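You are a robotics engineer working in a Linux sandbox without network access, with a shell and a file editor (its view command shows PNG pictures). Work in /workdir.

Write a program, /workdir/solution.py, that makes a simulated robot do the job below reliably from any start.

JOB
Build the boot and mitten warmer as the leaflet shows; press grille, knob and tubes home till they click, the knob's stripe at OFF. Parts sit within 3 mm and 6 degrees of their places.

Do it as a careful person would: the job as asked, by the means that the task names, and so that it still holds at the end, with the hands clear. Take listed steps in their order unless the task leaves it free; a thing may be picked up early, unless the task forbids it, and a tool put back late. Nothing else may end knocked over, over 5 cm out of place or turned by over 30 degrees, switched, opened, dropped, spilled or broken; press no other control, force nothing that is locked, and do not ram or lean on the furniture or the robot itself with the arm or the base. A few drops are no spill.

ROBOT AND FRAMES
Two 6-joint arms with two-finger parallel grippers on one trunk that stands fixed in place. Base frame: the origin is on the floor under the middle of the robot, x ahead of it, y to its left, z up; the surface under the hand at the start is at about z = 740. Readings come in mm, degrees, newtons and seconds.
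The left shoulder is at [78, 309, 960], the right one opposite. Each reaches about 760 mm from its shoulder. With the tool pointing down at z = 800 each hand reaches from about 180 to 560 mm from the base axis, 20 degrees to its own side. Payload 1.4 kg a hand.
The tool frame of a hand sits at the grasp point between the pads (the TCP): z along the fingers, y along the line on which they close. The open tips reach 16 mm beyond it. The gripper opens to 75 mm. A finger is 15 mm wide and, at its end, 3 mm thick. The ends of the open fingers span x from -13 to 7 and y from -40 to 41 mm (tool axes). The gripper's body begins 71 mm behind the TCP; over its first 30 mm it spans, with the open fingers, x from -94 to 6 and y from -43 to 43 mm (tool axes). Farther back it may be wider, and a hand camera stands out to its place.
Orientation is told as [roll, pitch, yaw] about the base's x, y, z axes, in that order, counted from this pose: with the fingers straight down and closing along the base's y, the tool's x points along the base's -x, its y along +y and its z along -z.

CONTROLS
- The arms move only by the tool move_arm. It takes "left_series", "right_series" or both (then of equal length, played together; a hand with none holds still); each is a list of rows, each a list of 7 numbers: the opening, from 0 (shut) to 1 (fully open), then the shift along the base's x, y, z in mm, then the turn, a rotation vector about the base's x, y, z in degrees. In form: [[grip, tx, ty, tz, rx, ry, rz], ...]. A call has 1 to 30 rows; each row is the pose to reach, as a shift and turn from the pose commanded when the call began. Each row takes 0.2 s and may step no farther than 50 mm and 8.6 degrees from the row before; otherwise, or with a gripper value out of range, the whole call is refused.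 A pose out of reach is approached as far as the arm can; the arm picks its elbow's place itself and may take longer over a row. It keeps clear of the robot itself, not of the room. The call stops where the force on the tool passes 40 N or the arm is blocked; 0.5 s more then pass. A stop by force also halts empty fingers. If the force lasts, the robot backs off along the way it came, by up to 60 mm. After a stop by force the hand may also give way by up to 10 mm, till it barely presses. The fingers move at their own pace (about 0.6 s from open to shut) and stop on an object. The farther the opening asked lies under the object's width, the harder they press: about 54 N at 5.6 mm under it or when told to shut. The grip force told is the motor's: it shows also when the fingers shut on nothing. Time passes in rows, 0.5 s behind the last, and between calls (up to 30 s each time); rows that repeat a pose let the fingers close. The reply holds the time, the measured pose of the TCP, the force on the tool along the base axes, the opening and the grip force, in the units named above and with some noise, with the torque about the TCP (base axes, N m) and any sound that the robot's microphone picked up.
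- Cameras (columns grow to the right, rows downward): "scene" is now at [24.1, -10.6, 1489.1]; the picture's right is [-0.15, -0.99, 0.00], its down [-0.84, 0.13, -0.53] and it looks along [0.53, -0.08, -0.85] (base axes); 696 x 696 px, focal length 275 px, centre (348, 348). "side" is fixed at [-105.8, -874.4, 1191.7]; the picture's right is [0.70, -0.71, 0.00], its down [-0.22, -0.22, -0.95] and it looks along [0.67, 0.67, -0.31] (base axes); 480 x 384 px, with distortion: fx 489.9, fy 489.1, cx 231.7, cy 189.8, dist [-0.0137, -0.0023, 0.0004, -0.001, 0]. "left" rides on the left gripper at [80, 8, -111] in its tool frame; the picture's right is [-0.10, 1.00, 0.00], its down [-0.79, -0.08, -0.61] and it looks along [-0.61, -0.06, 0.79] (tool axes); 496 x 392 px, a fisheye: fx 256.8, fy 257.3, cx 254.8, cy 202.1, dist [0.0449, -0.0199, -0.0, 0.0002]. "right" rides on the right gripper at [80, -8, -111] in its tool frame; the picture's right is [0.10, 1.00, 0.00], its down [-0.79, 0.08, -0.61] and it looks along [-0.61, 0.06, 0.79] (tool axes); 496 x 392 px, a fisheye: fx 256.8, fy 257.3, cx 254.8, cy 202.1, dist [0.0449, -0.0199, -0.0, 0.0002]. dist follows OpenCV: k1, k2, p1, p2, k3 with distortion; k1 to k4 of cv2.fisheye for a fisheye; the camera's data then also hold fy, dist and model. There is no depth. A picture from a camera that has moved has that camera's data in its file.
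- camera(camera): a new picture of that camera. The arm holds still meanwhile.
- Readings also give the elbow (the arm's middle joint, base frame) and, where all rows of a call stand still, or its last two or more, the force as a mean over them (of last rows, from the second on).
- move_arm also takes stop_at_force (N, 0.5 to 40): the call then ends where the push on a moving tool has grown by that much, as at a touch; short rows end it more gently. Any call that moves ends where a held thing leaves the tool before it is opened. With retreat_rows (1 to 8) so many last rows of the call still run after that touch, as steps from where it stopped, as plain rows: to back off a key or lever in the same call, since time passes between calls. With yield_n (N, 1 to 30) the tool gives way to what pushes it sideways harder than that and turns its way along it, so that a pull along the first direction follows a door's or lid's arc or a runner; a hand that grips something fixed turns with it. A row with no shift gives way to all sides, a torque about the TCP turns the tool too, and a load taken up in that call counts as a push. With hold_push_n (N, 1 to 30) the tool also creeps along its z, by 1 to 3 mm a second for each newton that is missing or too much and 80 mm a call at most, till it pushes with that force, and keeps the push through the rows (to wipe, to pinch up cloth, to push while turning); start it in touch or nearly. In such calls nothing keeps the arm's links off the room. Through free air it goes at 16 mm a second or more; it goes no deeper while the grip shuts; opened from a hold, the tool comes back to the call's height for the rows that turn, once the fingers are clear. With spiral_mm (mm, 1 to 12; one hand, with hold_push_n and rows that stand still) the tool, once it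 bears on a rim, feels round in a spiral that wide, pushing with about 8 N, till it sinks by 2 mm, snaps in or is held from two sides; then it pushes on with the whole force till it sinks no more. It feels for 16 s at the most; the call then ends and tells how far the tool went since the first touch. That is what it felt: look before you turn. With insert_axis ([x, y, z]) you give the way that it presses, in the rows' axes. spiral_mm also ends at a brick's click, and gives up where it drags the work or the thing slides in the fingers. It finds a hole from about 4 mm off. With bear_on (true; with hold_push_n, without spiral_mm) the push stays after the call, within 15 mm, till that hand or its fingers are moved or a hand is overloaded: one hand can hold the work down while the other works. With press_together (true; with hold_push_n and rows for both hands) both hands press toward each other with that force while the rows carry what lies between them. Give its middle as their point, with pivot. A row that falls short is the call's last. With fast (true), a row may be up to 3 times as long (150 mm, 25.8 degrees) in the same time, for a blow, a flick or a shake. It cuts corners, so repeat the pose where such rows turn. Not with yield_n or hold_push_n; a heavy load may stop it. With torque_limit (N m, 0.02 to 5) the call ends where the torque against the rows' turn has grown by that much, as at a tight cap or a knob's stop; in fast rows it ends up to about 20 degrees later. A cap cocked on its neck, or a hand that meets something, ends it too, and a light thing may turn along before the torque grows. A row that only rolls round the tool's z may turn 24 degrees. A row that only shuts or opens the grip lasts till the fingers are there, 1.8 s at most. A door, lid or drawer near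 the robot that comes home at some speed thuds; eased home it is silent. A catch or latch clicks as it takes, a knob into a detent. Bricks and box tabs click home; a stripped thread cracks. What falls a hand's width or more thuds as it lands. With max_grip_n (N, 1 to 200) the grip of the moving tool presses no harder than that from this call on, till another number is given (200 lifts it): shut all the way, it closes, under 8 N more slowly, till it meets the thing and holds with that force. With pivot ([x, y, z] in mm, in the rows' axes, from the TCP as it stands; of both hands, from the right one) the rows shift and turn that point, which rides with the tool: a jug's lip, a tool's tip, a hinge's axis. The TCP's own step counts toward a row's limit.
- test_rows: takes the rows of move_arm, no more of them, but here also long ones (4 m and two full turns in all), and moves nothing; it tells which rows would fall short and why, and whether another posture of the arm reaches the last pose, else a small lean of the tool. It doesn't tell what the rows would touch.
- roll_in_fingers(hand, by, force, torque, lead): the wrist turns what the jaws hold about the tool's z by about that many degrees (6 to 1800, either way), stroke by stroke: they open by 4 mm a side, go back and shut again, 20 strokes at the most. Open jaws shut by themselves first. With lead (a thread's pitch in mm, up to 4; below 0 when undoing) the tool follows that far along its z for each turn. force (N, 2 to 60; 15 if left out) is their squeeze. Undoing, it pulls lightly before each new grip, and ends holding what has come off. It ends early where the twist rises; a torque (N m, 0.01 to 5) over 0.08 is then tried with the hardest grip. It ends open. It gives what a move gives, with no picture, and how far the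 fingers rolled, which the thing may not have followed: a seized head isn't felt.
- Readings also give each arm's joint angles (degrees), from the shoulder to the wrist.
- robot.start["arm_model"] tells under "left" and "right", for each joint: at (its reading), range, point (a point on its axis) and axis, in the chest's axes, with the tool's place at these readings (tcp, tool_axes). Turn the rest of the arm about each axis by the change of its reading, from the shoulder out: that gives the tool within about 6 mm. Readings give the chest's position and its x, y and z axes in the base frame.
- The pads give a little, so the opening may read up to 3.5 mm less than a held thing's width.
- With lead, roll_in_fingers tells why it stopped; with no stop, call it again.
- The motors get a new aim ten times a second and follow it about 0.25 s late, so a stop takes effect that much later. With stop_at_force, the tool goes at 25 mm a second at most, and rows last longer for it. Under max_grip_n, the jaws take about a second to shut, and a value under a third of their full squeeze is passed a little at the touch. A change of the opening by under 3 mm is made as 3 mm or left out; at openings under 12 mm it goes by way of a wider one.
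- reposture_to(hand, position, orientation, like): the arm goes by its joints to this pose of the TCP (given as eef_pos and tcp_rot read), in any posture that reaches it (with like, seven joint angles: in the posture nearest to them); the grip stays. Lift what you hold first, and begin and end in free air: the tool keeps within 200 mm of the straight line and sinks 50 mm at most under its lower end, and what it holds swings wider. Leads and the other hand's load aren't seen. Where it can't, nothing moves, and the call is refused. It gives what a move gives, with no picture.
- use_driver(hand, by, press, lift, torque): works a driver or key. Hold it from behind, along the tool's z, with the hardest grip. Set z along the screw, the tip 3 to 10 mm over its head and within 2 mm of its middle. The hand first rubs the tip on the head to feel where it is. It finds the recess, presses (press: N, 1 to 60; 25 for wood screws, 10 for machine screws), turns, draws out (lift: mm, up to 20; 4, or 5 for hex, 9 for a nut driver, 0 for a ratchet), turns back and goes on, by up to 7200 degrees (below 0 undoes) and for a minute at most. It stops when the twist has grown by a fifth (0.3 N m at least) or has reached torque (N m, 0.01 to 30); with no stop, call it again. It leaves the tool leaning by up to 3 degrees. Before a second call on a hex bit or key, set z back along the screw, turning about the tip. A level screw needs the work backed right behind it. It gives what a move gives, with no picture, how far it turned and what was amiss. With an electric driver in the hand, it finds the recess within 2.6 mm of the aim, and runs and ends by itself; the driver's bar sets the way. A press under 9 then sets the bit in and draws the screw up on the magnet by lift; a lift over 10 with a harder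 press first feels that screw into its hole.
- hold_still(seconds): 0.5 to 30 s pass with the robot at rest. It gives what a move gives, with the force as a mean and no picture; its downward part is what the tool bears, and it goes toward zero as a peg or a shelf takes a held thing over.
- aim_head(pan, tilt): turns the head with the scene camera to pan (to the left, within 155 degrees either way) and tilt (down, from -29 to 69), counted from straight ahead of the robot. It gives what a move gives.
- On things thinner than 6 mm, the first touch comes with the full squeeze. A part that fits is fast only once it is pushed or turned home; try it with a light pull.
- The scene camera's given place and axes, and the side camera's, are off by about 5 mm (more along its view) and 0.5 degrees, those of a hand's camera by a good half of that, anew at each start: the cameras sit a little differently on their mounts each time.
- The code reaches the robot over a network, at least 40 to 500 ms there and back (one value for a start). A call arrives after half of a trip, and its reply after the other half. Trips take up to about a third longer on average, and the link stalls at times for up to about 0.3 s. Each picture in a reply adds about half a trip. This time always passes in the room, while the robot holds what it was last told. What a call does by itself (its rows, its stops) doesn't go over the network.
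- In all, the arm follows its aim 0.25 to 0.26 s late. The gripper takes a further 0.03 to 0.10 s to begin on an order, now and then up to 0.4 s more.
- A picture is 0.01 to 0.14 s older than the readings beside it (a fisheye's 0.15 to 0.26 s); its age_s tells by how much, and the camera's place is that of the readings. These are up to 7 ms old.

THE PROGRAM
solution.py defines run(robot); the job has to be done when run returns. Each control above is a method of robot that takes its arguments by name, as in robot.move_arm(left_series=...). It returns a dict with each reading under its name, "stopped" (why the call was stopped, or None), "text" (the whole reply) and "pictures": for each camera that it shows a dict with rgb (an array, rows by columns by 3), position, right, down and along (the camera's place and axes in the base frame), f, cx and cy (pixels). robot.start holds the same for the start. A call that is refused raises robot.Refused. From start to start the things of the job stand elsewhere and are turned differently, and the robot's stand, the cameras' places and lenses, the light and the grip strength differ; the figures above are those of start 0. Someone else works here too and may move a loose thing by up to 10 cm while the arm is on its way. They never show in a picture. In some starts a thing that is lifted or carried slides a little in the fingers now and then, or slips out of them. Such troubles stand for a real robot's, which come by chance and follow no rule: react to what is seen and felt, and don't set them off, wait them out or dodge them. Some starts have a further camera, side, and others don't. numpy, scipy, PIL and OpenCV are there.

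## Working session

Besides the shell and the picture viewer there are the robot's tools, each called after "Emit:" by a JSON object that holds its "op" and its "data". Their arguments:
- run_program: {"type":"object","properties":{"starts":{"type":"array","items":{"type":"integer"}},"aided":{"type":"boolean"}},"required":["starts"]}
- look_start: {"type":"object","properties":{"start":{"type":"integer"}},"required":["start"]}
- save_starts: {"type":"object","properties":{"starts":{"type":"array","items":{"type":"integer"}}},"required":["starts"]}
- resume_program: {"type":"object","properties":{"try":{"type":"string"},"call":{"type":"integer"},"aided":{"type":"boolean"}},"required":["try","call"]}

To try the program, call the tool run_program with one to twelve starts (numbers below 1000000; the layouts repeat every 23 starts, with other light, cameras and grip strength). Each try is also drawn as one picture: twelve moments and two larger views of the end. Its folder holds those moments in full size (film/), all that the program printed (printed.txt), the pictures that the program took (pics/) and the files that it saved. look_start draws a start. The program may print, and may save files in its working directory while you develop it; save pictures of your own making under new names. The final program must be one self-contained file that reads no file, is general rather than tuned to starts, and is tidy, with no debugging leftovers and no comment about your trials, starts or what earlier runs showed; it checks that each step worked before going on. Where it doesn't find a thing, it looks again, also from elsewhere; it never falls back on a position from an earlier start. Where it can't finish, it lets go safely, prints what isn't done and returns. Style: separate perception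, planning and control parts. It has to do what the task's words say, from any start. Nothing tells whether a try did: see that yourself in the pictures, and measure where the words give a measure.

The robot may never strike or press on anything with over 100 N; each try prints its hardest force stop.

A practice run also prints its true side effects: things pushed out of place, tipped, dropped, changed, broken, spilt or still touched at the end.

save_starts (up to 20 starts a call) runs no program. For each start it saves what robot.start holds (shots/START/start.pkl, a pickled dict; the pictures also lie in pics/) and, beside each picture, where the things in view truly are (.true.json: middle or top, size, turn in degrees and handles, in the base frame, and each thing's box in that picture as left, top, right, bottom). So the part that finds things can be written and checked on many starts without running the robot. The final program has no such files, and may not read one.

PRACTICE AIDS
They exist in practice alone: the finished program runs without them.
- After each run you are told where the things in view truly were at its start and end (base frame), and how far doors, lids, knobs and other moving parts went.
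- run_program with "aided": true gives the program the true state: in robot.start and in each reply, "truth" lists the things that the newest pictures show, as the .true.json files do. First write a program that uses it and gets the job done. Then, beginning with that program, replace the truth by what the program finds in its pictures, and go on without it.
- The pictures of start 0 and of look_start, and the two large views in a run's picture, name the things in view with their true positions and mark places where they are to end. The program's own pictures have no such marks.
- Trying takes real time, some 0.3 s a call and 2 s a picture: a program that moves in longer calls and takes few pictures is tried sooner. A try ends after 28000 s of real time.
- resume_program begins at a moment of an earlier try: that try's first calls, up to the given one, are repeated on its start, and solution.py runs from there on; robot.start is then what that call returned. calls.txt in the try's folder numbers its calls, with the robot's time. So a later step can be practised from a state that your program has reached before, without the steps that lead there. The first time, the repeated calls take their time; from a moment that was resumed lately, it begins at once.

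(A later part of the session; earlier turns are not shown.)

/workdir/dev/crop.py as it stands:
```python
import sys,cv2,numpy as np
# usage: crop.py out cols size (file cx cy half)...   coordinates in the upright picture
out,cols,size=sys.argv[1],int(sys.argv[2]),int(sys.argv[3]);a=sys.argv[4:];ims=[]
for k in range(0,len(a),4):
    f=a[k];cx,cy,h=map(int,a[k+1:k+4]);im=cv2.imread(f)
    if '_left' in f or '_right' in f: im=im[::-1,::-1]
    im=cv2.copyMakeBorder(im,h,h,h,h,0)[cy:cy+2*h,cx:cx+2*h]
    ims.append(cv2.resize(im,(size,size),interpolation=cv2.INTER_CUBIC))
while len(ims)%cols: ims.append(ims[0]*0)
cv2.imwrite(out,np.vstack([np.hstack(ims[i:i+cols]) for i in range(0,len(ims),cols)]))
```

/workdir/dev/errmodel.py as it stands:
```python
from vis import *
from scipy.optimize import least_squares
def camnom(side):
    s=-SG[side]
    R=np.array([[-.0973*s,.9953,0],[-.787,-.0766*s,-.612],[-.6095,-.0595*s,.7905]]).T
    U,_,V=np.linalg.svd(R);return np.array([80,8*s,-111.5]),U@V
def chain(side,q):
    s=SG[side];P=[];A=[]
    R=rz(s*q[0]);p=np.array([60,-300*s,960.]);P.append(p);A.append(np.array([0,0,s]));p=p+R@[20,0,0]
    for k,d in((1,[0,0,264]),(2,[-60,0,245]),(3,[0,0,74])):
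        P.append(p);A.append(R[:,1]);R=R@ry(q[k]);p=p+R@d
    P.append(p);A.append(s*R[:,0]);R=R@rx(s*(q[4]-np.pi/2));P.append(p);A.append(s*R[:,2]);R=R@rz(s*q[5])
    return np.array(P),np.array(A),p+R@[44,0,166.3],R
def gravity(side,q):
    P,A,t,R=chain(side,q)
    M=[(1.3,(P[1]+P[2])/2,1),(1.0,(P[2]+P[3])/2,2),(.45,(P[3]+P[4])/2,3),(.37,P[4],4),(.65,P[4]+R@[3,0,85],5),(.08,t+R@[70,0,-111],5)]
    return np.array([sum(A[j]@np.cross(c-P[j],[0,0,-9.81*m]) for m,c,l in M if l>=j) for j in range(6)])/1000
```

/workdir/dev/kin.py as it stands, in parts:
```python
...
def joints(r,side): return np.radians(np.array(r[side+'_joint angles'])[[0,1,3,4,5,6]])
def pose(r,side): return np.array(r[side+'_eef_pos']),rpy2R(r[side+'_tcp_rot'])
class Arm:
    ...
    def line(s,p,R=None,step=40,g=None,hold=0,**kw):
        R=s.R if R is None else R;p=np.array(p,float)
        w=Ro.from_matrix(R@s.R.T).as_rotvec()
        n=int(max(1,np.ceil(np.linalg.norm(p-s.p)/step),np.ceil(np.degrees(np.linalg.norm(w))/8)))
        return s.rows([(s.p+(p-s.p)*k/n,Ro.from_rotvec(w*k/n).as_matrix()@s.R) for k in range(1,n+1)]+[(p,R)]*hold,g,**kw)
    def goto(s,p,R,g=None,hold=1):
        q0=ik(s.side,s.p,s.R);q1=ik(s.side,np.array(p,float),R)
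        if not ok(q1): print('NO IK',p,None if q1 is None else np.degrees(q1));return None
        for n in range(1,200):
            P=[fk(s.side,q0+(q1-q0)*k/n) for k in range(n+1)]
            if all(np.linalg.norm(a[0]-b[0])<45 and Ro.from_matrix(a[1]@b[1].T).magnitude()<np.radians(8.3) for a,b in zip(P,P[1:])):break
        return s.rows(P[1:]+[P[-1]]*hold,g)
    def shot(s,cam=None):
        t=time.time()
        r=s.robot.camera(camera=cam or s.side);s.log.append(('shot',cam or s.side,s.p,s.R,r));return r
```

Emit:
{"op": "run_program", "data": {"starts": [21]}}

```text
start 21: the program ran to its end; ended at 94 s after 77 calls; force stops 0; side effects: none; picture: runs/006_start21/film.png
truly, at the start (base frame, mm): blower base middle [468.0, 27.0, 773.0], turned -89.0 degrees; fan impeller middle [366.0, 245.0, 753.0], turned 126.0 degrees; charcoal cartridge middle [408.0, -286.0, 760.0], turned 120.0 degrees; charcoal cartridge middle [368.0, -208.0, 760.0], turned 153.0 degrees; boot nozzle middle [511.0, -431.0, 774.0], turned 22.0 degrees; mitten nozzle middle [458.0, -214.0, 779.0], turned 103.0 degrees; mitten nozzle middle [633.0, -355.0, 779.0], turned 157.0 degrees; boot nozzle middle [411.0, -456.0, 774.0], turned -68.0 degrees; long air tube middle [385.0, 457.0, 756.0], turned -180.0 degrees; short air tube middle [498.0, 268.0, 762.0], turned 48.0 degrees; short air tube middle [627.0, 210.0, 762.0], turned -132.0 degrees; long air tube middle [709.0, 363.0, 756.0], turned -17.0 degrees; fan grille middle [366.0, 358.0, 750.0], turned 93.0 degrees; timer knob middle [578.0, -476.0, 749.0], turned 158.0 degrees; nozzle rack middle [550.0, -270.0, 749.0], turned -90.0 degrees; tube board middle [569.0, 341.0, 753.0], turned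 -93.0 degrees
truly, at the end (base frame, mm): blower base middle [457.0, 23.0, 773.0], turned -94.0 degrees; fan impeller middle [366.0, 245.0, 753.0], turned 126.0 degrees; charcoal cartridge middle [408.0, -286.0, 760.0], turned 120.0 degrees; charcoal cartridge middle [368.0, -208.0, 760.0], turned 153.0 degrees; boot nozzle middle [511.0, -431.0, 774.0], turned 22.0 degrees; mitten nozzle middle [458.0, -214.0, 779.0], turned 103.0 degrees; mitten nozzle middle [633.0, -355.0, 779.0], turned 157.0 degrees; boot nozzle middle [411.0, -456.0, 774.0], turned -68.0 degrees; long air tube middle [385.0, 457.0, 756.0], turned -180.0 degrees; short air tube middle [498.0, 268.0, 762.0], turned 48.0 degrees; short air tube middle [627.0, 210.0, 762.0], turned -132.0 degrees; long air tube middle [709.0, 363.0, 756.0], turned -17.0 degrees; fan grille middle [366.0, 358.0, 750.0], turned 93.0 degrees; timer knob middle [578.0, -476.0, 749.0], turned 158.0 degrees; nozzle rack middle [550.0, -270.0, 749.0], turned -90.0 degrees; tube board middle [569.0, 341.0, 753.0], turned -93.0 degrees
ther
0 [-1.07 -0.24  1.  ] [ 0.04 -0.3   0.24  0.05 -0.02 -0.06]
1 [-0.56 -1.33 -0.51] [-0.08 -0.29  0.6  -0.41  0.06 -0.18]
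2 [-0.6  -0.23 -0.98] [-0.03 -0.07  0.35 -0.28 -0.11 -0.03]
3 [-0.14 -0.81 -2.07] [-0.09  0.03  0.44 -0.48 -0.05 -0.18]
descend
[-1.  -0.3 -1.1] [ 0.02  0.11  0.06  0.13 -0.01  0.02] [2.3, 1.4, -0.1]
[-1.1 -0.4  0.9] [ 0.02 -0.13 -0.03  0.35 -0.    0.02] [1.7, 0.2, -0.1]
[0.1 0.4 3.1] [ 0.04 -0.31 -0.22  0.33  0.02  0.04] [0.5, 0.8, 1.1]
[-0.3  0.2  3. ] [ 0.05 -0.41 -0.04  0.25  0.02  0.04] [-0.1, 0.2, 0.4]
[-0.4  0.3  3.6] [ 0.07 -0.55  0.06  0.19  0.03  0.06] [-1.2, -0.4, 0.7]
[-0.4  0.2  3.2] [ 0.05 -0.54  0.14  0.1   0.03  0.05] [-0.4, -0.4, 1.2]
[0.5 0.5 3.7] [ 0.04 -0.47 -0.08  0.16  0.03  0.03] [-0.8, -0.1, 1.3]
[-0.4 -0.1 -2.6] [ 0.01  0.34  0.05 -0.09 -0.01  0.01] [2.1, 0.6, -0.2]
[-0.5  0.4 -0.8] [ 0.07  0.17 -0.11  0.13  0.01  0.07] [2.1, 1.0, 0.5]
[0.3 0.4 1.6] [ 0.03 -0.09 -0.23  0.22  0.01  0.03] [1.1, 1.0, -0.1]
[0.1 0.5 2.7] [ 0.06 -0.37 -0.01  0.09  0.03  0.05] [-0.8, -1.3, -0.2]
[0.4 1.1 3. ] [ 0.11 -0.37 -0.08  0.05  0.05  0.1 ] [-0.9, -0.6, 0.1]
[0.  0.4 2.6] [ 0.05 -0.32 -0.09  0.21  0.02  0.05] [-1.3, 0.3, -0.3]
[ 0.3 -0.2  3.9] [-0.04 -0.51 -0.08  0.29  0.   -0.04] [0.4, 0.3, 0.2]
clock: 78.4
left_eef_pos: [255.5, 471.8, 976.3]
left_tcp_rot: [0.9, -0.1, 0.3]
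left_force: [0.8, 0.5, -0.2]
left_torque: [-0.03, 0.0, -0.01]
left_width: 75.0
left_gripper_force: 0.1
left_joint angles: [-35.4, 4.4, 0.0, 100.9, 74.1, 90.6, -35.1]
left_elbow: [92.9, 322.9, 1223.0]
right_eef_pos: [508.4, -83.9, 797.2]
right_tcp_rot: [-0.2, -15.5, 25.0]
right_force: [-0.2, 0.1, 2.0]
right_torque: [-0.04, 0.0, -0.04]
right_width: 0.0
right_gripper_force: 40.9
right_joint angles: [25.8, 54.3, 0.0, 66.4, 43.8, 90.4, 0.8]
right_elbow: [270.9, -197.9, 1113.9]
right joints allow a turn about the tool's z of: [120.0, -120.0]
chest position: [0.1, -0.0, 960.0]
chest axes: [[1.0, 0.0, 0.0], [0.0, 1.0, 0.0], [0.0, 0.0, 1.0]]
head pan, tilt: [1.6, 53.4]
[506.1 -84.9 794.7] [10.5, 5.8, -0.9] None
[501.8 -87.1 794.6] [3.1, 2.1, 0.3] None
[499.5 -87.5 794.6] [4.6, 2.1, -0.8] None
[499.2 -87.6 794.9] [5.5, 3.3, -1.5] None
[498.6 -88.4 795.2] [6.1, 2.9, -1.9] None
[496.9 -89.3 796.5] [5.7, 2.8, -1.7] None
[495.6 -90.9 797.7] [6.7, 4.4, -1.7] None
[492.2 -92.4 799.5] [5.7, 2.7, -1.9] None
[489.  -93.2 800.8] [7.2, 4.1, -1.4] None
[485.4 -94.8 802. ] [6.8, 3.1, -1.9] None
[481.3 -96.9 803.7] [6.5, 3.3, -1.1] None
[476.6 -98.9 805.9] [10.0, 5.7, -2.7] None
```

```bash
cd /workdir; cat runs/006_start21/printed.txt | head -80
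```

```text
loop
0 [ 0.26 -0.14  0.01  0.24  0.11  0.06] [-1.6, -1.3, 0.4] 4.2
0.15 [ 0.13  0.01 -0.1   0.29 -0.05  0.22] [4.5, 2.0, -0.6] 5.1
0.3 [0.31 0.04 0.17 0.31 0.13 0.21] [1.0, 0.1, -0.1] 6.0
0.45 [0.37 0.04 0.55 0.12 0.23 0.27] [-0.1, -0.2, 0.4] 6.9
0.6 [0.52 0.17 0.85 0.31 0.41 0.72] [-7.8, -5.4, -0.8] 7.8
0.75 [0.43 0.37 1.01 0.24 0.27 0.63] [1.9, 1.4, 0.9] 8.7
0.9 [0.84 0.34 1.08 0.44 0.81 0.84] [-1.1, 0.2, 0.2] 9.6
1.05 [0.76 0.49 1.08 0.87 0.65 0.77] [1.4, -0.1, 0.7] 10.5
0.9 [0.6  0.45 1.29 0.8  0.65 0.81] [2.4, 2.0, -0.4] 11.4
0.75 [0.82 0.51 0.92 0.72 0.78 0.82] [-3.5, -2.9, -0.8] 12.3
0.6 [0.53 0.38 1.14 0.12 0.52 0.83] [8.1, 5.4, -1.2] 13.2
0.45 [0.53 0.49 0.73 0.52 0.61 0.83] [-1.2, -1.6, -1.1] 14.1
0.3 [0.36 0.47 0.55 0.3  0.4  0.27] [-2.3, -0.5, -1.5] 15.0
0.15 [0.22 0.39 0.16 0.38 0.44 0.33] [5.3, 3.4, -0.5] 15.9
0 [ 0.14  0.37 -0.08  0.33  0.43  0.24] [6.4, 5.5, -0.5] 16.9
-0.15 [-0.04  0.25 -0.06  0.01 -0.02 -0.04] [4.9, 2.2, -0.4] 17.8
-0.3 [-0.09  0.09 -0.04 -0.26 -0.14 -0.18] [-1.2, -0.2, -1.0] 18.7
-0.3 [-0.09  0.09 -0.05 -0.24 -0.14 -0.18] [0.0, 0.3, -1.1] 19.6
-0.3 [-0.09  0.11 -0.08 -0.23 -0.14 -0.19] [-0.3, -1.1, -1.0] 20.5
5s [-0.1   0.12 -0.18 -0.15 -0.14 -0.2 ]
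clock: 26.2
left_eef_pos: [255.5, 471.8, 976.3]
left_tcp_rot: [0.9, -0.1, 0.3]
left_force: [0.6, -0.2, 0.1]
left_mean force: [0.22, -0.04, 0.04]
left_torque: [0.03, 0.01, 0.0]
left_width: 75.0
left_gripper_force: 0.0
left_joint angles: [-35.4, 4.4, 0.0, 100.9, 74.1, 90.6, -35.1]
left_elbow: [92.9, 322.9, 1223.0]
right_eef_pos: [441.5, -99.8, 860.0]
right_tcp_rot: [0.1, -15.2, 25.1]
right_force: [0.5, -0.2, -0.4]
right_mean force: [-0.09, 0.22, -0.6]
right_torque: [-0.01, 0.0, 0.04]
right_width: 75.0
right_gripper_force: 0.0
right_joint angles: [27.7, 34.4, 0.0, 86.6, 43.8, 90.6, 2.5]
right_elbow: [210.0, -221.0, 1178.1]
chest position: [0.1, -0.0, 960.0]
chest axes: [[1.0, 0.0, 0.0], [0.0, 1.0, 0.0], [0.0, 0.0, 1.0]]
head pan, tilt: [1.6, 53.4]
iterate
0 0 [-0.47  1.6   0.79] [ 0.22 -0.25  0.25 -0.29  0.07  0.21]
0 1 [ 0.13 -1.5  -0.01] [-0.22 -0.21  0.36 -0.25 -0.13 -0.12]
0 2 [ 0.53  0.3  -0.41] [ 0.08  0.35 -0.48  0.34  0.19 -0.02]
0 3 [ 1.03 -0.1  -0.11] [-0.04  0.29 -0.45  0.27  0.09 -0.04]
1 0 [ 0.73 -1.83 -3.13] [-0.27  0.61 -0.27  0.16 -0.15 -0.45]
1 1 [ 0.53 -0.73  0.57] [-0.15 -0.2   0.19 -0.2  -0.08  0.04]
1 2 [-0.47  1.07  0.47] [ 0.08 -0.2   0.22 -0.23 -0.11  0.27]
1 3 [-0.97  0.37  1.27] [ 0.14 -0.13 -0.1   0.34  0.16  0.24]
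2 0 [-2.27  0.81  1.06] [ 0.27 -0.33  0.27  0.17  0.19  0.36]
2 1 [-0.37 -0.19  0.66] [-0.08 -0.14  0.08  0.06 -0.22 -0.07]
2 2 [ 1.23 -1.29  0.26] [-0.31  0.08 -0.19  0.1  -0.25 -0.2 ]
2 3 [ 1.53 -0.29 -0.54] [-0.09  0.12 -0.06 -0.26  0.09 -0.09]
3 0 [-0.35 -0.56  3.47] [ 0.   -0.81  0.53 -0.22  0.13 -0.  ]
3 1 [ 0.35 -0.66 -2.83] [-0.06  0.38  0.03 -0.21  0.1   0.04]
3 2 [ 0.05  0.54 -1.13] [ 0.02  0.23 -0.11 -0.02 -0.1   0.02]
3 3 [ 0.05  0.04 -1.33] [-0.04  0.28 -0.16  0.08 -0.09  0.06]
dither
0 [-1.07 -0.24  1.  ] [ 0.04 -0.3   0.24  0.05 -0.02 -0.06]
1 [-0.56 -1.33 -0.51] [-0.08 -0.29  0.6  -0.41  0.06 -0.18]
2 [-0.6  -0.23 -0.98] [-0.03 -0.07  0.35 -0.28 -0.11 -0.03]
3 [-0.14 -0.81 -2.07] [-0.09  0.03  0.44 -0.48 -0.05 -0.18]
descend
[-1.  -0.3 -1.1] [ 0.02  0.11  0.06  0.13 -0.01  0.02] [2.3, 1.4, -0.1]
[-1.1 -0.4  0.9] [ 0.02 -0.13 -0.03  0.35 -0.    0.02] [1.7, 0.2, -0.1]
[0.1 0.4 3.1] [ 0.04 -0.31 -0.22  0.33  0.02  0.04] [0.5, 0.8, 1.1]
[-0.3  0.2  3. ] [ 0.05 -0.41 -0.04  0.25  0.02  0.04] [-0.1, 0.2, 0.4]
[-0.4  0.3  3.6] [ 0.07 -0.55  0.06  0.19  0.03  0.06] [-1.2, -0.4, 0.7]
[-0.4  0.2  3.2] [ 0.05 -0.54  0.14  0.1   0.03  0.05] [-0.4, -0.4, 1.2]
[0.5 0.5 3.7] [ 0.04 -0.47 -0.08  0.16  0.03  0.03] [-0.8, -0.1, 1.3]
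[-0.4 -0.1 -2.6] [ 0.01  0.34  0.05 -0.09 -0.01  0.01] [2.1, 0.6, -0.2]
[-0.5  0.4 -0.8] [ 0.07  0.17 -0.11  0.13  0.01  0.07] [2.1, 1.0, 0.5]
[0.3 0.4 1.6] [ 0.03 -0.09 -0.23  0.22  0.01  0.03] [1.1, 1.0, -0.1]
[0.1 0.5 2.7] [ 0.06 -0.37 -0.01  0.09  0.03  0.05] [-0.8, -1.3, -0.2]
[0.4 1.1 3. ] [ 0.11 -0.37 -0.08  0.05  0.05  0.1 ] [-0.9, -0.6, 0.1]
[0.  0.4 2.6] [ 0.05 -0.32 -0.09  0.21  0.02  0.05] [-1.3, 0.3, -0.3]
[ 0.3 -0.2  3.9] [-0.04 -0.51 -0.08  0.29  0.   -0.04] [0.4, 0.3, 0.2]
```

```bash
cd /workdir; cat > solution.py <<'EOF'
import sys; sys.path.insert(0,'/workdir/dev')
from errmodel import *
def run(robot):
    log=[];side='right'
    a=Arm(robot,side,log);data=[]
    def show(tag,r,t=None):
        p,R=pose(r,side);q=joints(r,side);P,A,tp,_=chain(side,q);J=np.array([np.r_[np.cross(A[j],tp-P[j])/1000,A[j]] for j in range(6)])
        tau=-J@np.r_[r['right_force'],r['right_torque']];qc=ik(side,a.p,a.R)
        print(tag,'t',r['clock'],p,r['right_tcp_rot'],'F',r['right_force'],r['right_torque'],'tau',tau,'dq',np.degrees(qc-q),r['stopped'])
        return q,J
    for pos,R in(([470,-20,812],ori(30,10)),([470,-20,812],ori(30,40)),([470,-20,812],ori(100,25))):
        a.goto(np.array(pos)+[0,0,30],R,g=0);a.line(pos,step=10,hold=1);show('above',a.last)
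        for k in range(3):
            r=a.line(a.p+[0,0,-8],step=4,hold=2);show('plain',r)
        a.line(np.array(pos)+[0,0,10],step=10,hold=1);a.line(pos,step=10,hold=1)
        for n in (8,20):
            r=robot.move_arm(right_series=[[0,0,0,0,0,0,0]]*15,hold_push_n=n,insert_axis=[0,0,-1]);show('push',r);print([l for l in r['text'].split('\n') if not l.startswith(('left','right','chest','head','clock'))],[k for k in r if not k.startswith(('left','right','chest','head','clock'))])
        r=robot.hold_still(seconds=1);show('after',r)
        r=robot.move_arm(right_series=[[0,0,0,10*k,0,0,0] for k in range(1,7)]+[[0,0,0,60,0,0,0]]);show('up60',r)
        a.p,a.R=pose(r,side)
EOF
```

```text
(no output)
```

Emit:
{"op": "run_program", "data": {"starts": [21]}}

```text
start 21: the program ran to its end; ended at 69 s after 33 calls; force stops 0; side effects: none; picture: runs/007_start21/film.png
truly, at the start (base frame, mm): blower base middle [468.0, 27.0, 773.0], turned -89.0 degrees; fan impeller middle [366.0, 245.0, 753.0], turned 126.0 degrees; charcoal cartridge middle [408.0, -286.0, 760.0], turned 120.0 degrees; charcoal cartridge middle [368.0, -208.0, 760.0], turned 153.0 degrees; boot nozzle middle [511.0, -431.0, 774.0], turned 22.0 degrees; mitten nozzle middle [458.0, -214.0, 779.0], turned 103.0 degrees; mitten nozzle middle [633.0, -355.0, 779.0], turned 157.0 degrees; boot nozzle middle [411.0, -456.0, 774.0], turned -68.0 degrees; long air tube middle [385.0, 457.0, 756.0], turned -180.0 degrees; short air tube middle [498.0, 268.0, 762.0], turned 48.0 degrees; short air tube middle [627.0, 210.0, 762.0], turned -132.0 degrees; long air tube middle [709.0, 363.0, 756.0], turned -17.0 degrees; fan grille middle [366.0, 358.0, 750.0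], turned 93.0 degrees; timer knob middle [578.0, -476.0, 749.0], turned 158.0 degrees; nozzle rack middle [550.0, -270.0, 749.0], turned -90.0 degrees; tube board middle [569.0, 341.0, 753.0], turned -93.0 degrees
truly, at the end (base frame, mm): blower base middle [467.0, 27.0, 773.0], turned -89.0 degrees; fan impeller middle [366.0, 245.0, 753.0], turned 126.0 degrees; charcoal cartridge middle [408.0, -286.0, 760.0], turned 120.0 degrees; charcoal cartridge middle [368.0, -208.0, 760.0], turned 153.0 degrees; boot nozzle middle [511.0, -431.0, 774.0], turned 22.0 degrees; mitten nozzle middle [458.0, -214.0, 779.0], turned 103.0 degrees; mitten nozzle middle [633.0, -355.0, 779.0], turned 157.0 degrees; boot nozzle middle [411.0, -456.0, 774.0], turned -68.0 degrees; long air tube middle [385.0, 457.0, 756.0], turned -180.0 degrees; short air tube middle [498.0, 268.0, 762.0], turned 48.0 degrees; short air tube middle [627.0, 210.0, 762.0], turned -132.0 degrees; long air tube middle [709.0, 363.0, 756.0], turned -17.0 degrees; fan grille middle [366.0, 358.0, 750.0], turned 93.0 degrees; timer knob middle [578.0, -476.0, 749.0], turned 158.0 degrees; nozzle rack middle [550.0, -270.0, 749.0], turned -90.0 degrees; tube board middle [569.0, 341.0, 753.0], turned -93.0 degrees
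 2.    1.26 -2.75 -0.34 -0.51] None
plain t 31.9 [475.  -16.5 813.7] [0.2, -41.2, 29.3] F [-6.8, -4.0, 13.0] [-0.11, 0.22, 0.01] tau [-0.28  4.89  1.2  -0.26  0.03  0.  ] dq [-0.12  2.92  1.56 -3.17 -0.44 -0.51] None
push t 38.4 [472.5 -17.5 814.4] [0.0, -40.4, 29.5] F [-3.0, -2.8, 10.4] [-0.03, 0.13, 0.0] tau [ 0.31  4.28  1.81  0.28 -0.13  0.02] dq [-0.22 -0.14  0.78 -0.23 -0.44 -0.51] None
[] ['stopped', 'text', 'pictures']
push t 42.1 [487.2  -6.3 808.2] [0.4, -45.1, 29.2] F [-0.9, -2.8, 9.0] [-0.16, 0.4, 0.06] tau [ 0.87  3.71  1.75  0.36 -0.24  0.09] dq [-0.32 -2.64  0.28  7.47 -0.74 -0.51] None
[] ['stopped', 'text', 'pictures']
after t 43.8 [492.9  -4.6 803.1] [0.2, -46.5, 29.0] F [-3.2, -1.8, 8.7] [-0.06, 0.15, 0.01] tau [-0.18  3.65  1.44  0.37  0.02 -0.01] dq [-0.22 -4.04  0.28 10.17 -1.04 -0.41] None
up60 t 45.9 [469.8 -22.2 817.1] [-0.8, -39.0, 29.7] F [1.7, 1.0, -0.5] [-0.05, -0.09, -0.06] tau [ 0.12  0.09  0.59  0.41 -0.12  0.01] dq [-0.12  0.46  1.18 -2.73 -0.94 -0.31] None
above t 50.3 [471.4 -14.9 822. ] [0.4, -25.5, 100.1] F [-0.4, -0.2, 0.6] [-0.06, 0.04, -0.02] tau [-0.01  0.16 -0.04 -0.16 -0.01 -0.06] dq [-0.15 -0.67  3.35 -2.89  0.67  0.01] None
plain t 51.8 [470.1 -15.6 814.8] [0.5, -25.5, 100.1] F [1.4, 1.0, 2.9] [-0.04, -0.01, 0.02] tau [-0.03  1.62  1.28  0.47  0.06  0.09] dq [-0.25 -0.17  2.93 -2.97  0.67  0.01] None
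plain t 53.3 [470.1 -15.4 814.3] [0.5, -25.5, 100.1] F [1.9, 0.7, 6.3] [-0.07, -0.08, 0.05] tau [0.2  3.33 2.32 0.65 0.02 0.16] dq [-0.25  0.47  3.53 -4.21  0.67 -0.09] None
plain t 54.8 [470.  -15.5 814.2] [0.4, -25.7, 99.9] F [3.0, 1.2, 8.3] [-0.14, 0.0, 0.03] tau [0.33 4.36 3.12 0.89 0.03 0.15] dq [-0.25  1.25  3.75 -5.02  0.77 -0.29] None
push t 61.3 [470.6 -14.4 814.1] [0.4, -25.9, 99.9] F [4.4, 1.1, 8.8] [-0.12, -0.01, 0.05] tau [ 0.75  4.79  3.62  1.2  -0.07  0.24] dq [-0.15 -0.77  1.95 -1.09  0.97 -0.29] None
[] ['stopped', 'text', 'pictures']
push t 65.0 [470.  -13.5 812.1] [0.6, -26.8, 99.5] F [-0.9, -2.3, 19.1] [-0.22, 0.02, 0.08] tau [ 0.6   8.73  4.38 -0.14  0.23 -0.02] dq [-0.05 -0.67  0.95  0.11  1.77 -0.69] None
[] ['stopped', 'text', 'pictures']
after t 66.7 [470.  -13.5 812.1] [0.6, -26.8, 99.5] F [-0.4, -0.8, 18.6] [-0.23, 0.09, 0.05] tau [ 0.16  8.6   4.55  0.07  0.4  -0.05] dq [-0.05 -0.67  0.95  0.11  1.77 -0.69] None
up60 t 68.8 [469.1 -15.1 820.9] [1.0, -26.2, 99.4] F [-2.6, -0.7, 0.0] [0.07, 0.03, -0.06] tau [-0.39 -0.35 -0.76 -0.61  0.2  -0.18] dq [-0.05 -0.27  2.45 -2.39  1.37 -0.49] None
```

```bash
cd /workdir; head -24 runs/007_start21/printed.txt
```

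```text
above t 5.7 [469.1 -20.9 814.7] [0.2, -10.2, 30.2] F [3.6, 2.5, 2.7] [0.01, -0.04, 0.01] tau [-0.03  1.96  1.94  1.11 -0.   -0.  ] dq [ 0.11  0.81 -0.94  0.25  0.23  0.34] None
plain t 7.2 [469.2 -21.2 814.3] [0.2, -10.4, 30.2] F [3.1, 1.8, 4.2] [0.05, 0.01, -0.01] tau [ 0.14  2.54  2.08  0.89  0.01 -0.02] dq [ 0.11  1.65 -0.72 -0.49  0.23  0.34] None
plain t 8.7 [469.4 -21.2 814.1] [0.2, -10.5, 30.2] F [5.4, 3.7, 7.4] [-0.09, 0.11, 0.03] tau [-0.04  4.33  3.56  1.46  0.01  0.01] dq [ 0.11  2.13  0.08 -1.69  0.23  0.24] None
plain t 10.2 [469.3 -21.  813.3] [0.2, -10.5, 30.2] F [0.1, 0.2, 9.2] [-0.06, 0.07, 0.02] tau [-0.07  4.31  2.26 -0.04  0.03  0.02] dq [ 0.11  2.68  0.79 -2.94  0.23  0.24] None
push t 16.7 [470.7 -19.6 813.7] [0.2, -10.9, 30.1] F [1.0, 0.7, 8.0] [-0.03, 0.08, 0.0] tau [-0.01  3.91  2.28  0.23  0.03 -0.01] dq [ 0.01  1.11 -1.84  1.65  0.13  0.14] None
[] ['stopped', 'text', 'pictures']
push t 20.4 [470.6 -19.3 811.6] [0.2, -11.3, 30.0] F [-2.2, -0.9, 18.6] [-0.07, 0.14, 0.04] tau [-0.29  8.38  3.87 -0.65  0.14  0.02] dq [ 0.01  1.61 -3.24  2.95  0.13  0.04] None
[] ['stopped', 'text', 'pictures']
after t 22.1 [470.6 -19.3 811.7] [0.2, -11.3, 30.0] F [-2.6, -1.5, 18.5] [-0.13, 0.16, 0.0] tau [-0.11  8.18  3.61 -0.86  0.05  0.  ] dq [ 0.01  1.61 -3.24  2.95  0.13  0.04] None
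up60 t 24.2 [469.4 -21.  819.9] [0.2, -10.7, 30.1] F [-3.9, -2.8, 0.8] [0.05, -0.04, 0.02] tau [ 0.04 -0.23 -1.08 -1.11  0.    0.04] dq [ 0.11  1.81 -1.64  0.55  0.13  0.14] None
above t 27.4 [472.1 -17.5 815.4] [0.3, -40.0, 29.4] F [-1.2, -0.4, 4.7] [0.01, 0.09, 0.04] tau [-0.21  2.01  1.03  0.24  0.1  -0.02] dq [-0.12 -0.14  1.18 -1.13 -0.14 -0.61] None
plain t 28.9 [472.6 -17.6 814.9] [0.2, -40.1, 29.4] F [-2.7, -2.0, 8.4] [-0.03, 0.11, 0.0] tau [ 0.06  3.43  1.42  0.19 -0.04 -0.  ] dq [-0.12  0.81  1.5  -2.3  -0.34 -0.51] None
plain t 30.4 [472.7 -17.8 814.4] [0.2, -40.5, 29.3] F [-4.0, -3.9, 10.9] [-0.06, 0.18, -0.01] tau [ 0.49  4.24  1.38 -0.01 -0.2   0.03] dq [-0.12  2.    1.26 -2.75 -0.34 -0.51] None
plain t 31.9 [475.  -16.5 813.7] [0.2, -41.2, 29.3] F [-6.8, -4.0, 13.0] [-0.11, 0.22, 0.01] tau [-0.28  4.89  1.2  -0.26  0.03  0.  ] dq [-0.12  2.92  1.56 -3.17 -0.44 -0.51] None
push t 38.4 [472.5 -17.5 814.4] [0.0, -40.4, 29.5] F [-3.0, -2.8, 10.4] [-0.03, 0.13, 0.0] tau [ 0.31  4.28  1.81  0.28 -0.13  0.02] dq [-0.22 -0.14  0.78 -0.23 -0.44 -0.51] None
[] ['stopped', 'text', 'pictures']
push t 42.1 [487.2  -6.3 808.2] [0.4, -45.1, 29.2] F [-0.9, -2.8, 9.0] [-0.16, 0.4, 0.06] tau [ 0.87  3.71  1.75  0.36 -0.24  0.09] dq [-0.32 -2.64  0.28  7.47 -0.74 -0.51] None
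[] ['stopped', 'text', 'pictures']
after t 43.8 [492.9  -4.6 803.1] [0.2, -46.5, 29.0] F [-3.2, -1.8, 8.7] [-0.06, 0.15, 0.01] tau [-0.18  3.65  1.44  0.37  0.02 -0.01] dq [-0.22 -4.04  0.28 10.17 -1.04 -0.41] None
up60 t 45.9 [469.8 -22.2 817.1] [-0.8, -39.0, 29.7] F [1.7, 1.0, -0.5] [-0.05, -0.09, -0.06] tau [ 0.12  0.09  0.59  0.41 -0.12  0.01] dq [-0.12  0.46  1.18 -2.73 -0.94 -0.31] None
above t 50.3 [471.4 -14.9 822. ] [0.4, -25.5, 100.1] F [-0.4, -0.2, 0.6] [-0.06, 0.04, -0.02] tau [-0.01  0.16 -0.04 -0.16 -0.01 -0.06] dq [-0.15 -0.67  3.35 -2.89  0.67  0.01] None
plain t 51.8 [470.1 -15.6 814.8] [0.5, -25.5, 100.1] F [1.4, 1.0, 2.9] [-0.04, -0.01, 0.02] tau [-0.03  1.62  1.28  0.47  0.06  0.09] dq [-0.25 -0.17  2.93 -2.97  0.67  0.01] None
plain t 53.3 [470.1 -15.4 814.3] [0.5, -25.5, 100.1] F [1.9, 0.7, 6.3] [-0.07, -0.08, 0.05] tau [0.2  3.33 2.32 0.65 0.02 0.16] dq [-0.25  0.47  3.53 -4.21  0.67 -0.09] None
plain t 54.8 [470.  -15.5 814.2] [0.4, -25.7, 99.9] F [3.0, 1.2, 8.3] [-0.14, 0.0, 0.03] tau [0.33 4.36 3.12 0.89 0.03 0.15] dq [-0.25  1.25  3.75 -5.02  0.77 -0.29] None
```

```bash
cd /workdir
cat > solution.py <<'EOF'
import sys; sys.path.insert(0,'/workdir/dev')
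from errmodel import *
def run(robot):
    log=[('start',None,None,None,robot.start)]
    A={s:Arm(robot,s,log) for s in SG}
    for side,c,hd,z,back in(('right',(411,-456),-40,775,40),('right',(368,-208),20,775,30),('right',(458,-214),-5,800,45),('left',(366,358),0,772,45),('left',(366,245),-10,772,40)):
        a=A[side];h=np.array([np.cos(np.radians(hd)),np.sin(np.radians(hd)),0])
        for tilt in (52,48,44,40):
            p=np.array([*c,z])-back*h
            if ok(ik(side,p,ori(hd,tilt)),2):break
        print(side,c,tilt,np.degrees(ik(side,p,ori(hd,tilt))))
        a.goto(p+[60,0,130],ori(hd,tilt));a.line(p+[0,0,70]);a.line(p,step=20,hold=1);a.shot();a.line(p+[0,0,70]);a.line(p+[60,0,130])
    pickle.dump(log,open('log.pkl','wb'))
EOF
```

```text
(no output)
```

Emit:
{"op": "run_program", "data": {"starts": [21]}}

```text
start 21: the program ran to its end; ended at 39 s after 30 calls; force stops 0; side effects: none; picture: runs/008_start21/film.png
truly, at the start (base frame, mm): blower base middle [468.0, 27.0, 773.0], turned -89.0 degrees; fan impeller middle [366.0, 245.0, 753.0], turned 126.0 degrees; charcoal cartridge middle [408.0, -286.0, 760.0], turned 120.0 degrees; charcoal cartridge middle [368.0, -208.0, 760.0], turned 153.0 degrees; boot nozzle middle [511.0, -431.0, 774.0], turned 22.0 degrees; mitten nozzle middle [458.0, -214.0, 779.0], turned 103.0 degrees; mitten nozzle middle [633.0, -355.0, 779.0], turned 157.0 degrees; boot nozzle middle [411.0, -456.0, 774.0], turned -68.0 degrees; long air tube middle [385.0, 457.0, 756.0], turned -180.0 degrees; short air tube middle [498.0, 268.0, 762.0], turned 48.0 degrees; short air tube middle [627.0, 210.0, 762.0], turned -132.0 degrees; long air tube middle [709.0, 363.0, 756.0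], turned -17.0 degrees; fan grille middle [366.0, 358.0, 750.0], turned 93.0 degrees; timer knob middle [578.0, -476.0, 749.0], turned 158.0 degrees; nozzle rack middle [550.0, -270.0, 749.0], turned -90.0 degrees; tube board middle [569.0, 341.0, 753.0], turned -93.0 degrees
truly, at the end (base frame, mm): blower base middle [468.0, 27.0, 773.0], turned -89.0 degrees; fan impeller middle [366.0, 245.0, 753.0], turned 126.0 degrees; charcoal cartridge middle [408.0, -286.0, 760.0], turned 120.0 degrees; charcoal cartridge middle [368.0, -208.0, 760.0], turned 153.0 degrees; boot nozzle middle [511.0, -431.0, 774.0], turned 22.0 degrees; mitten nozzle middle [458.0, -214.0, 779.0], turned 103.0 degrees; mitten nozzle middle [633.0, -355.0, 779.0], turned 157.0 degrees; boot nozzle middle [411.0, -456.0, 774.0], turned -68.0 degrees; long air tube middle [385.0, 457.0, 756.0], turned -180.0 degrees; short air tube middle [498.0, 268.0, 762.0], turned 48.0 degrees; short air tube middle [627.0, 210.0, 762.0], turned -132.0 degrees; long air tube middle [709.0, 363.0, 756.0], turned -17.0 degrees; fan grille middle [366.0, 358.0, 750.0], turned 93.0 degrees; timer knob middle [578.0, -476.0, 749.0], turned 158.0 degrees; nozzle rack middle [550.0, -270.0, 749.0], turned -90.0 degrees; tube board middle [569.0, 341.0, 753.0], turned -93.0 degrees
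right (411, -456) 52 [-14.77  23.06 154.7  -46.95 109.63  16.18]
right (368, -208) 52 [ 14.23  19.39 169.36 -60.6   85.46  -3.56]
right (458, -214) 52 [ 21.63  17.7  149.56 -36.11 110.68  17.16]
left (366, 358) 48 [-19.17  13.97 170.82 -51.16  75.88 -13.09]
left (366, 245) 48 [ 10.33  14.72 171.14 -53.86  90.25   0.22]
```

```bash
cd /workdir; P=runs/008_start21/pics; a=""; for f in $(ls $P/*_left.png $P/*_right.png | grep -v 000_); do a="$a $f 248 190 75"; done; python3 dev/crop.py view/a.png 3 520 $a
```

```text
(no output)
```

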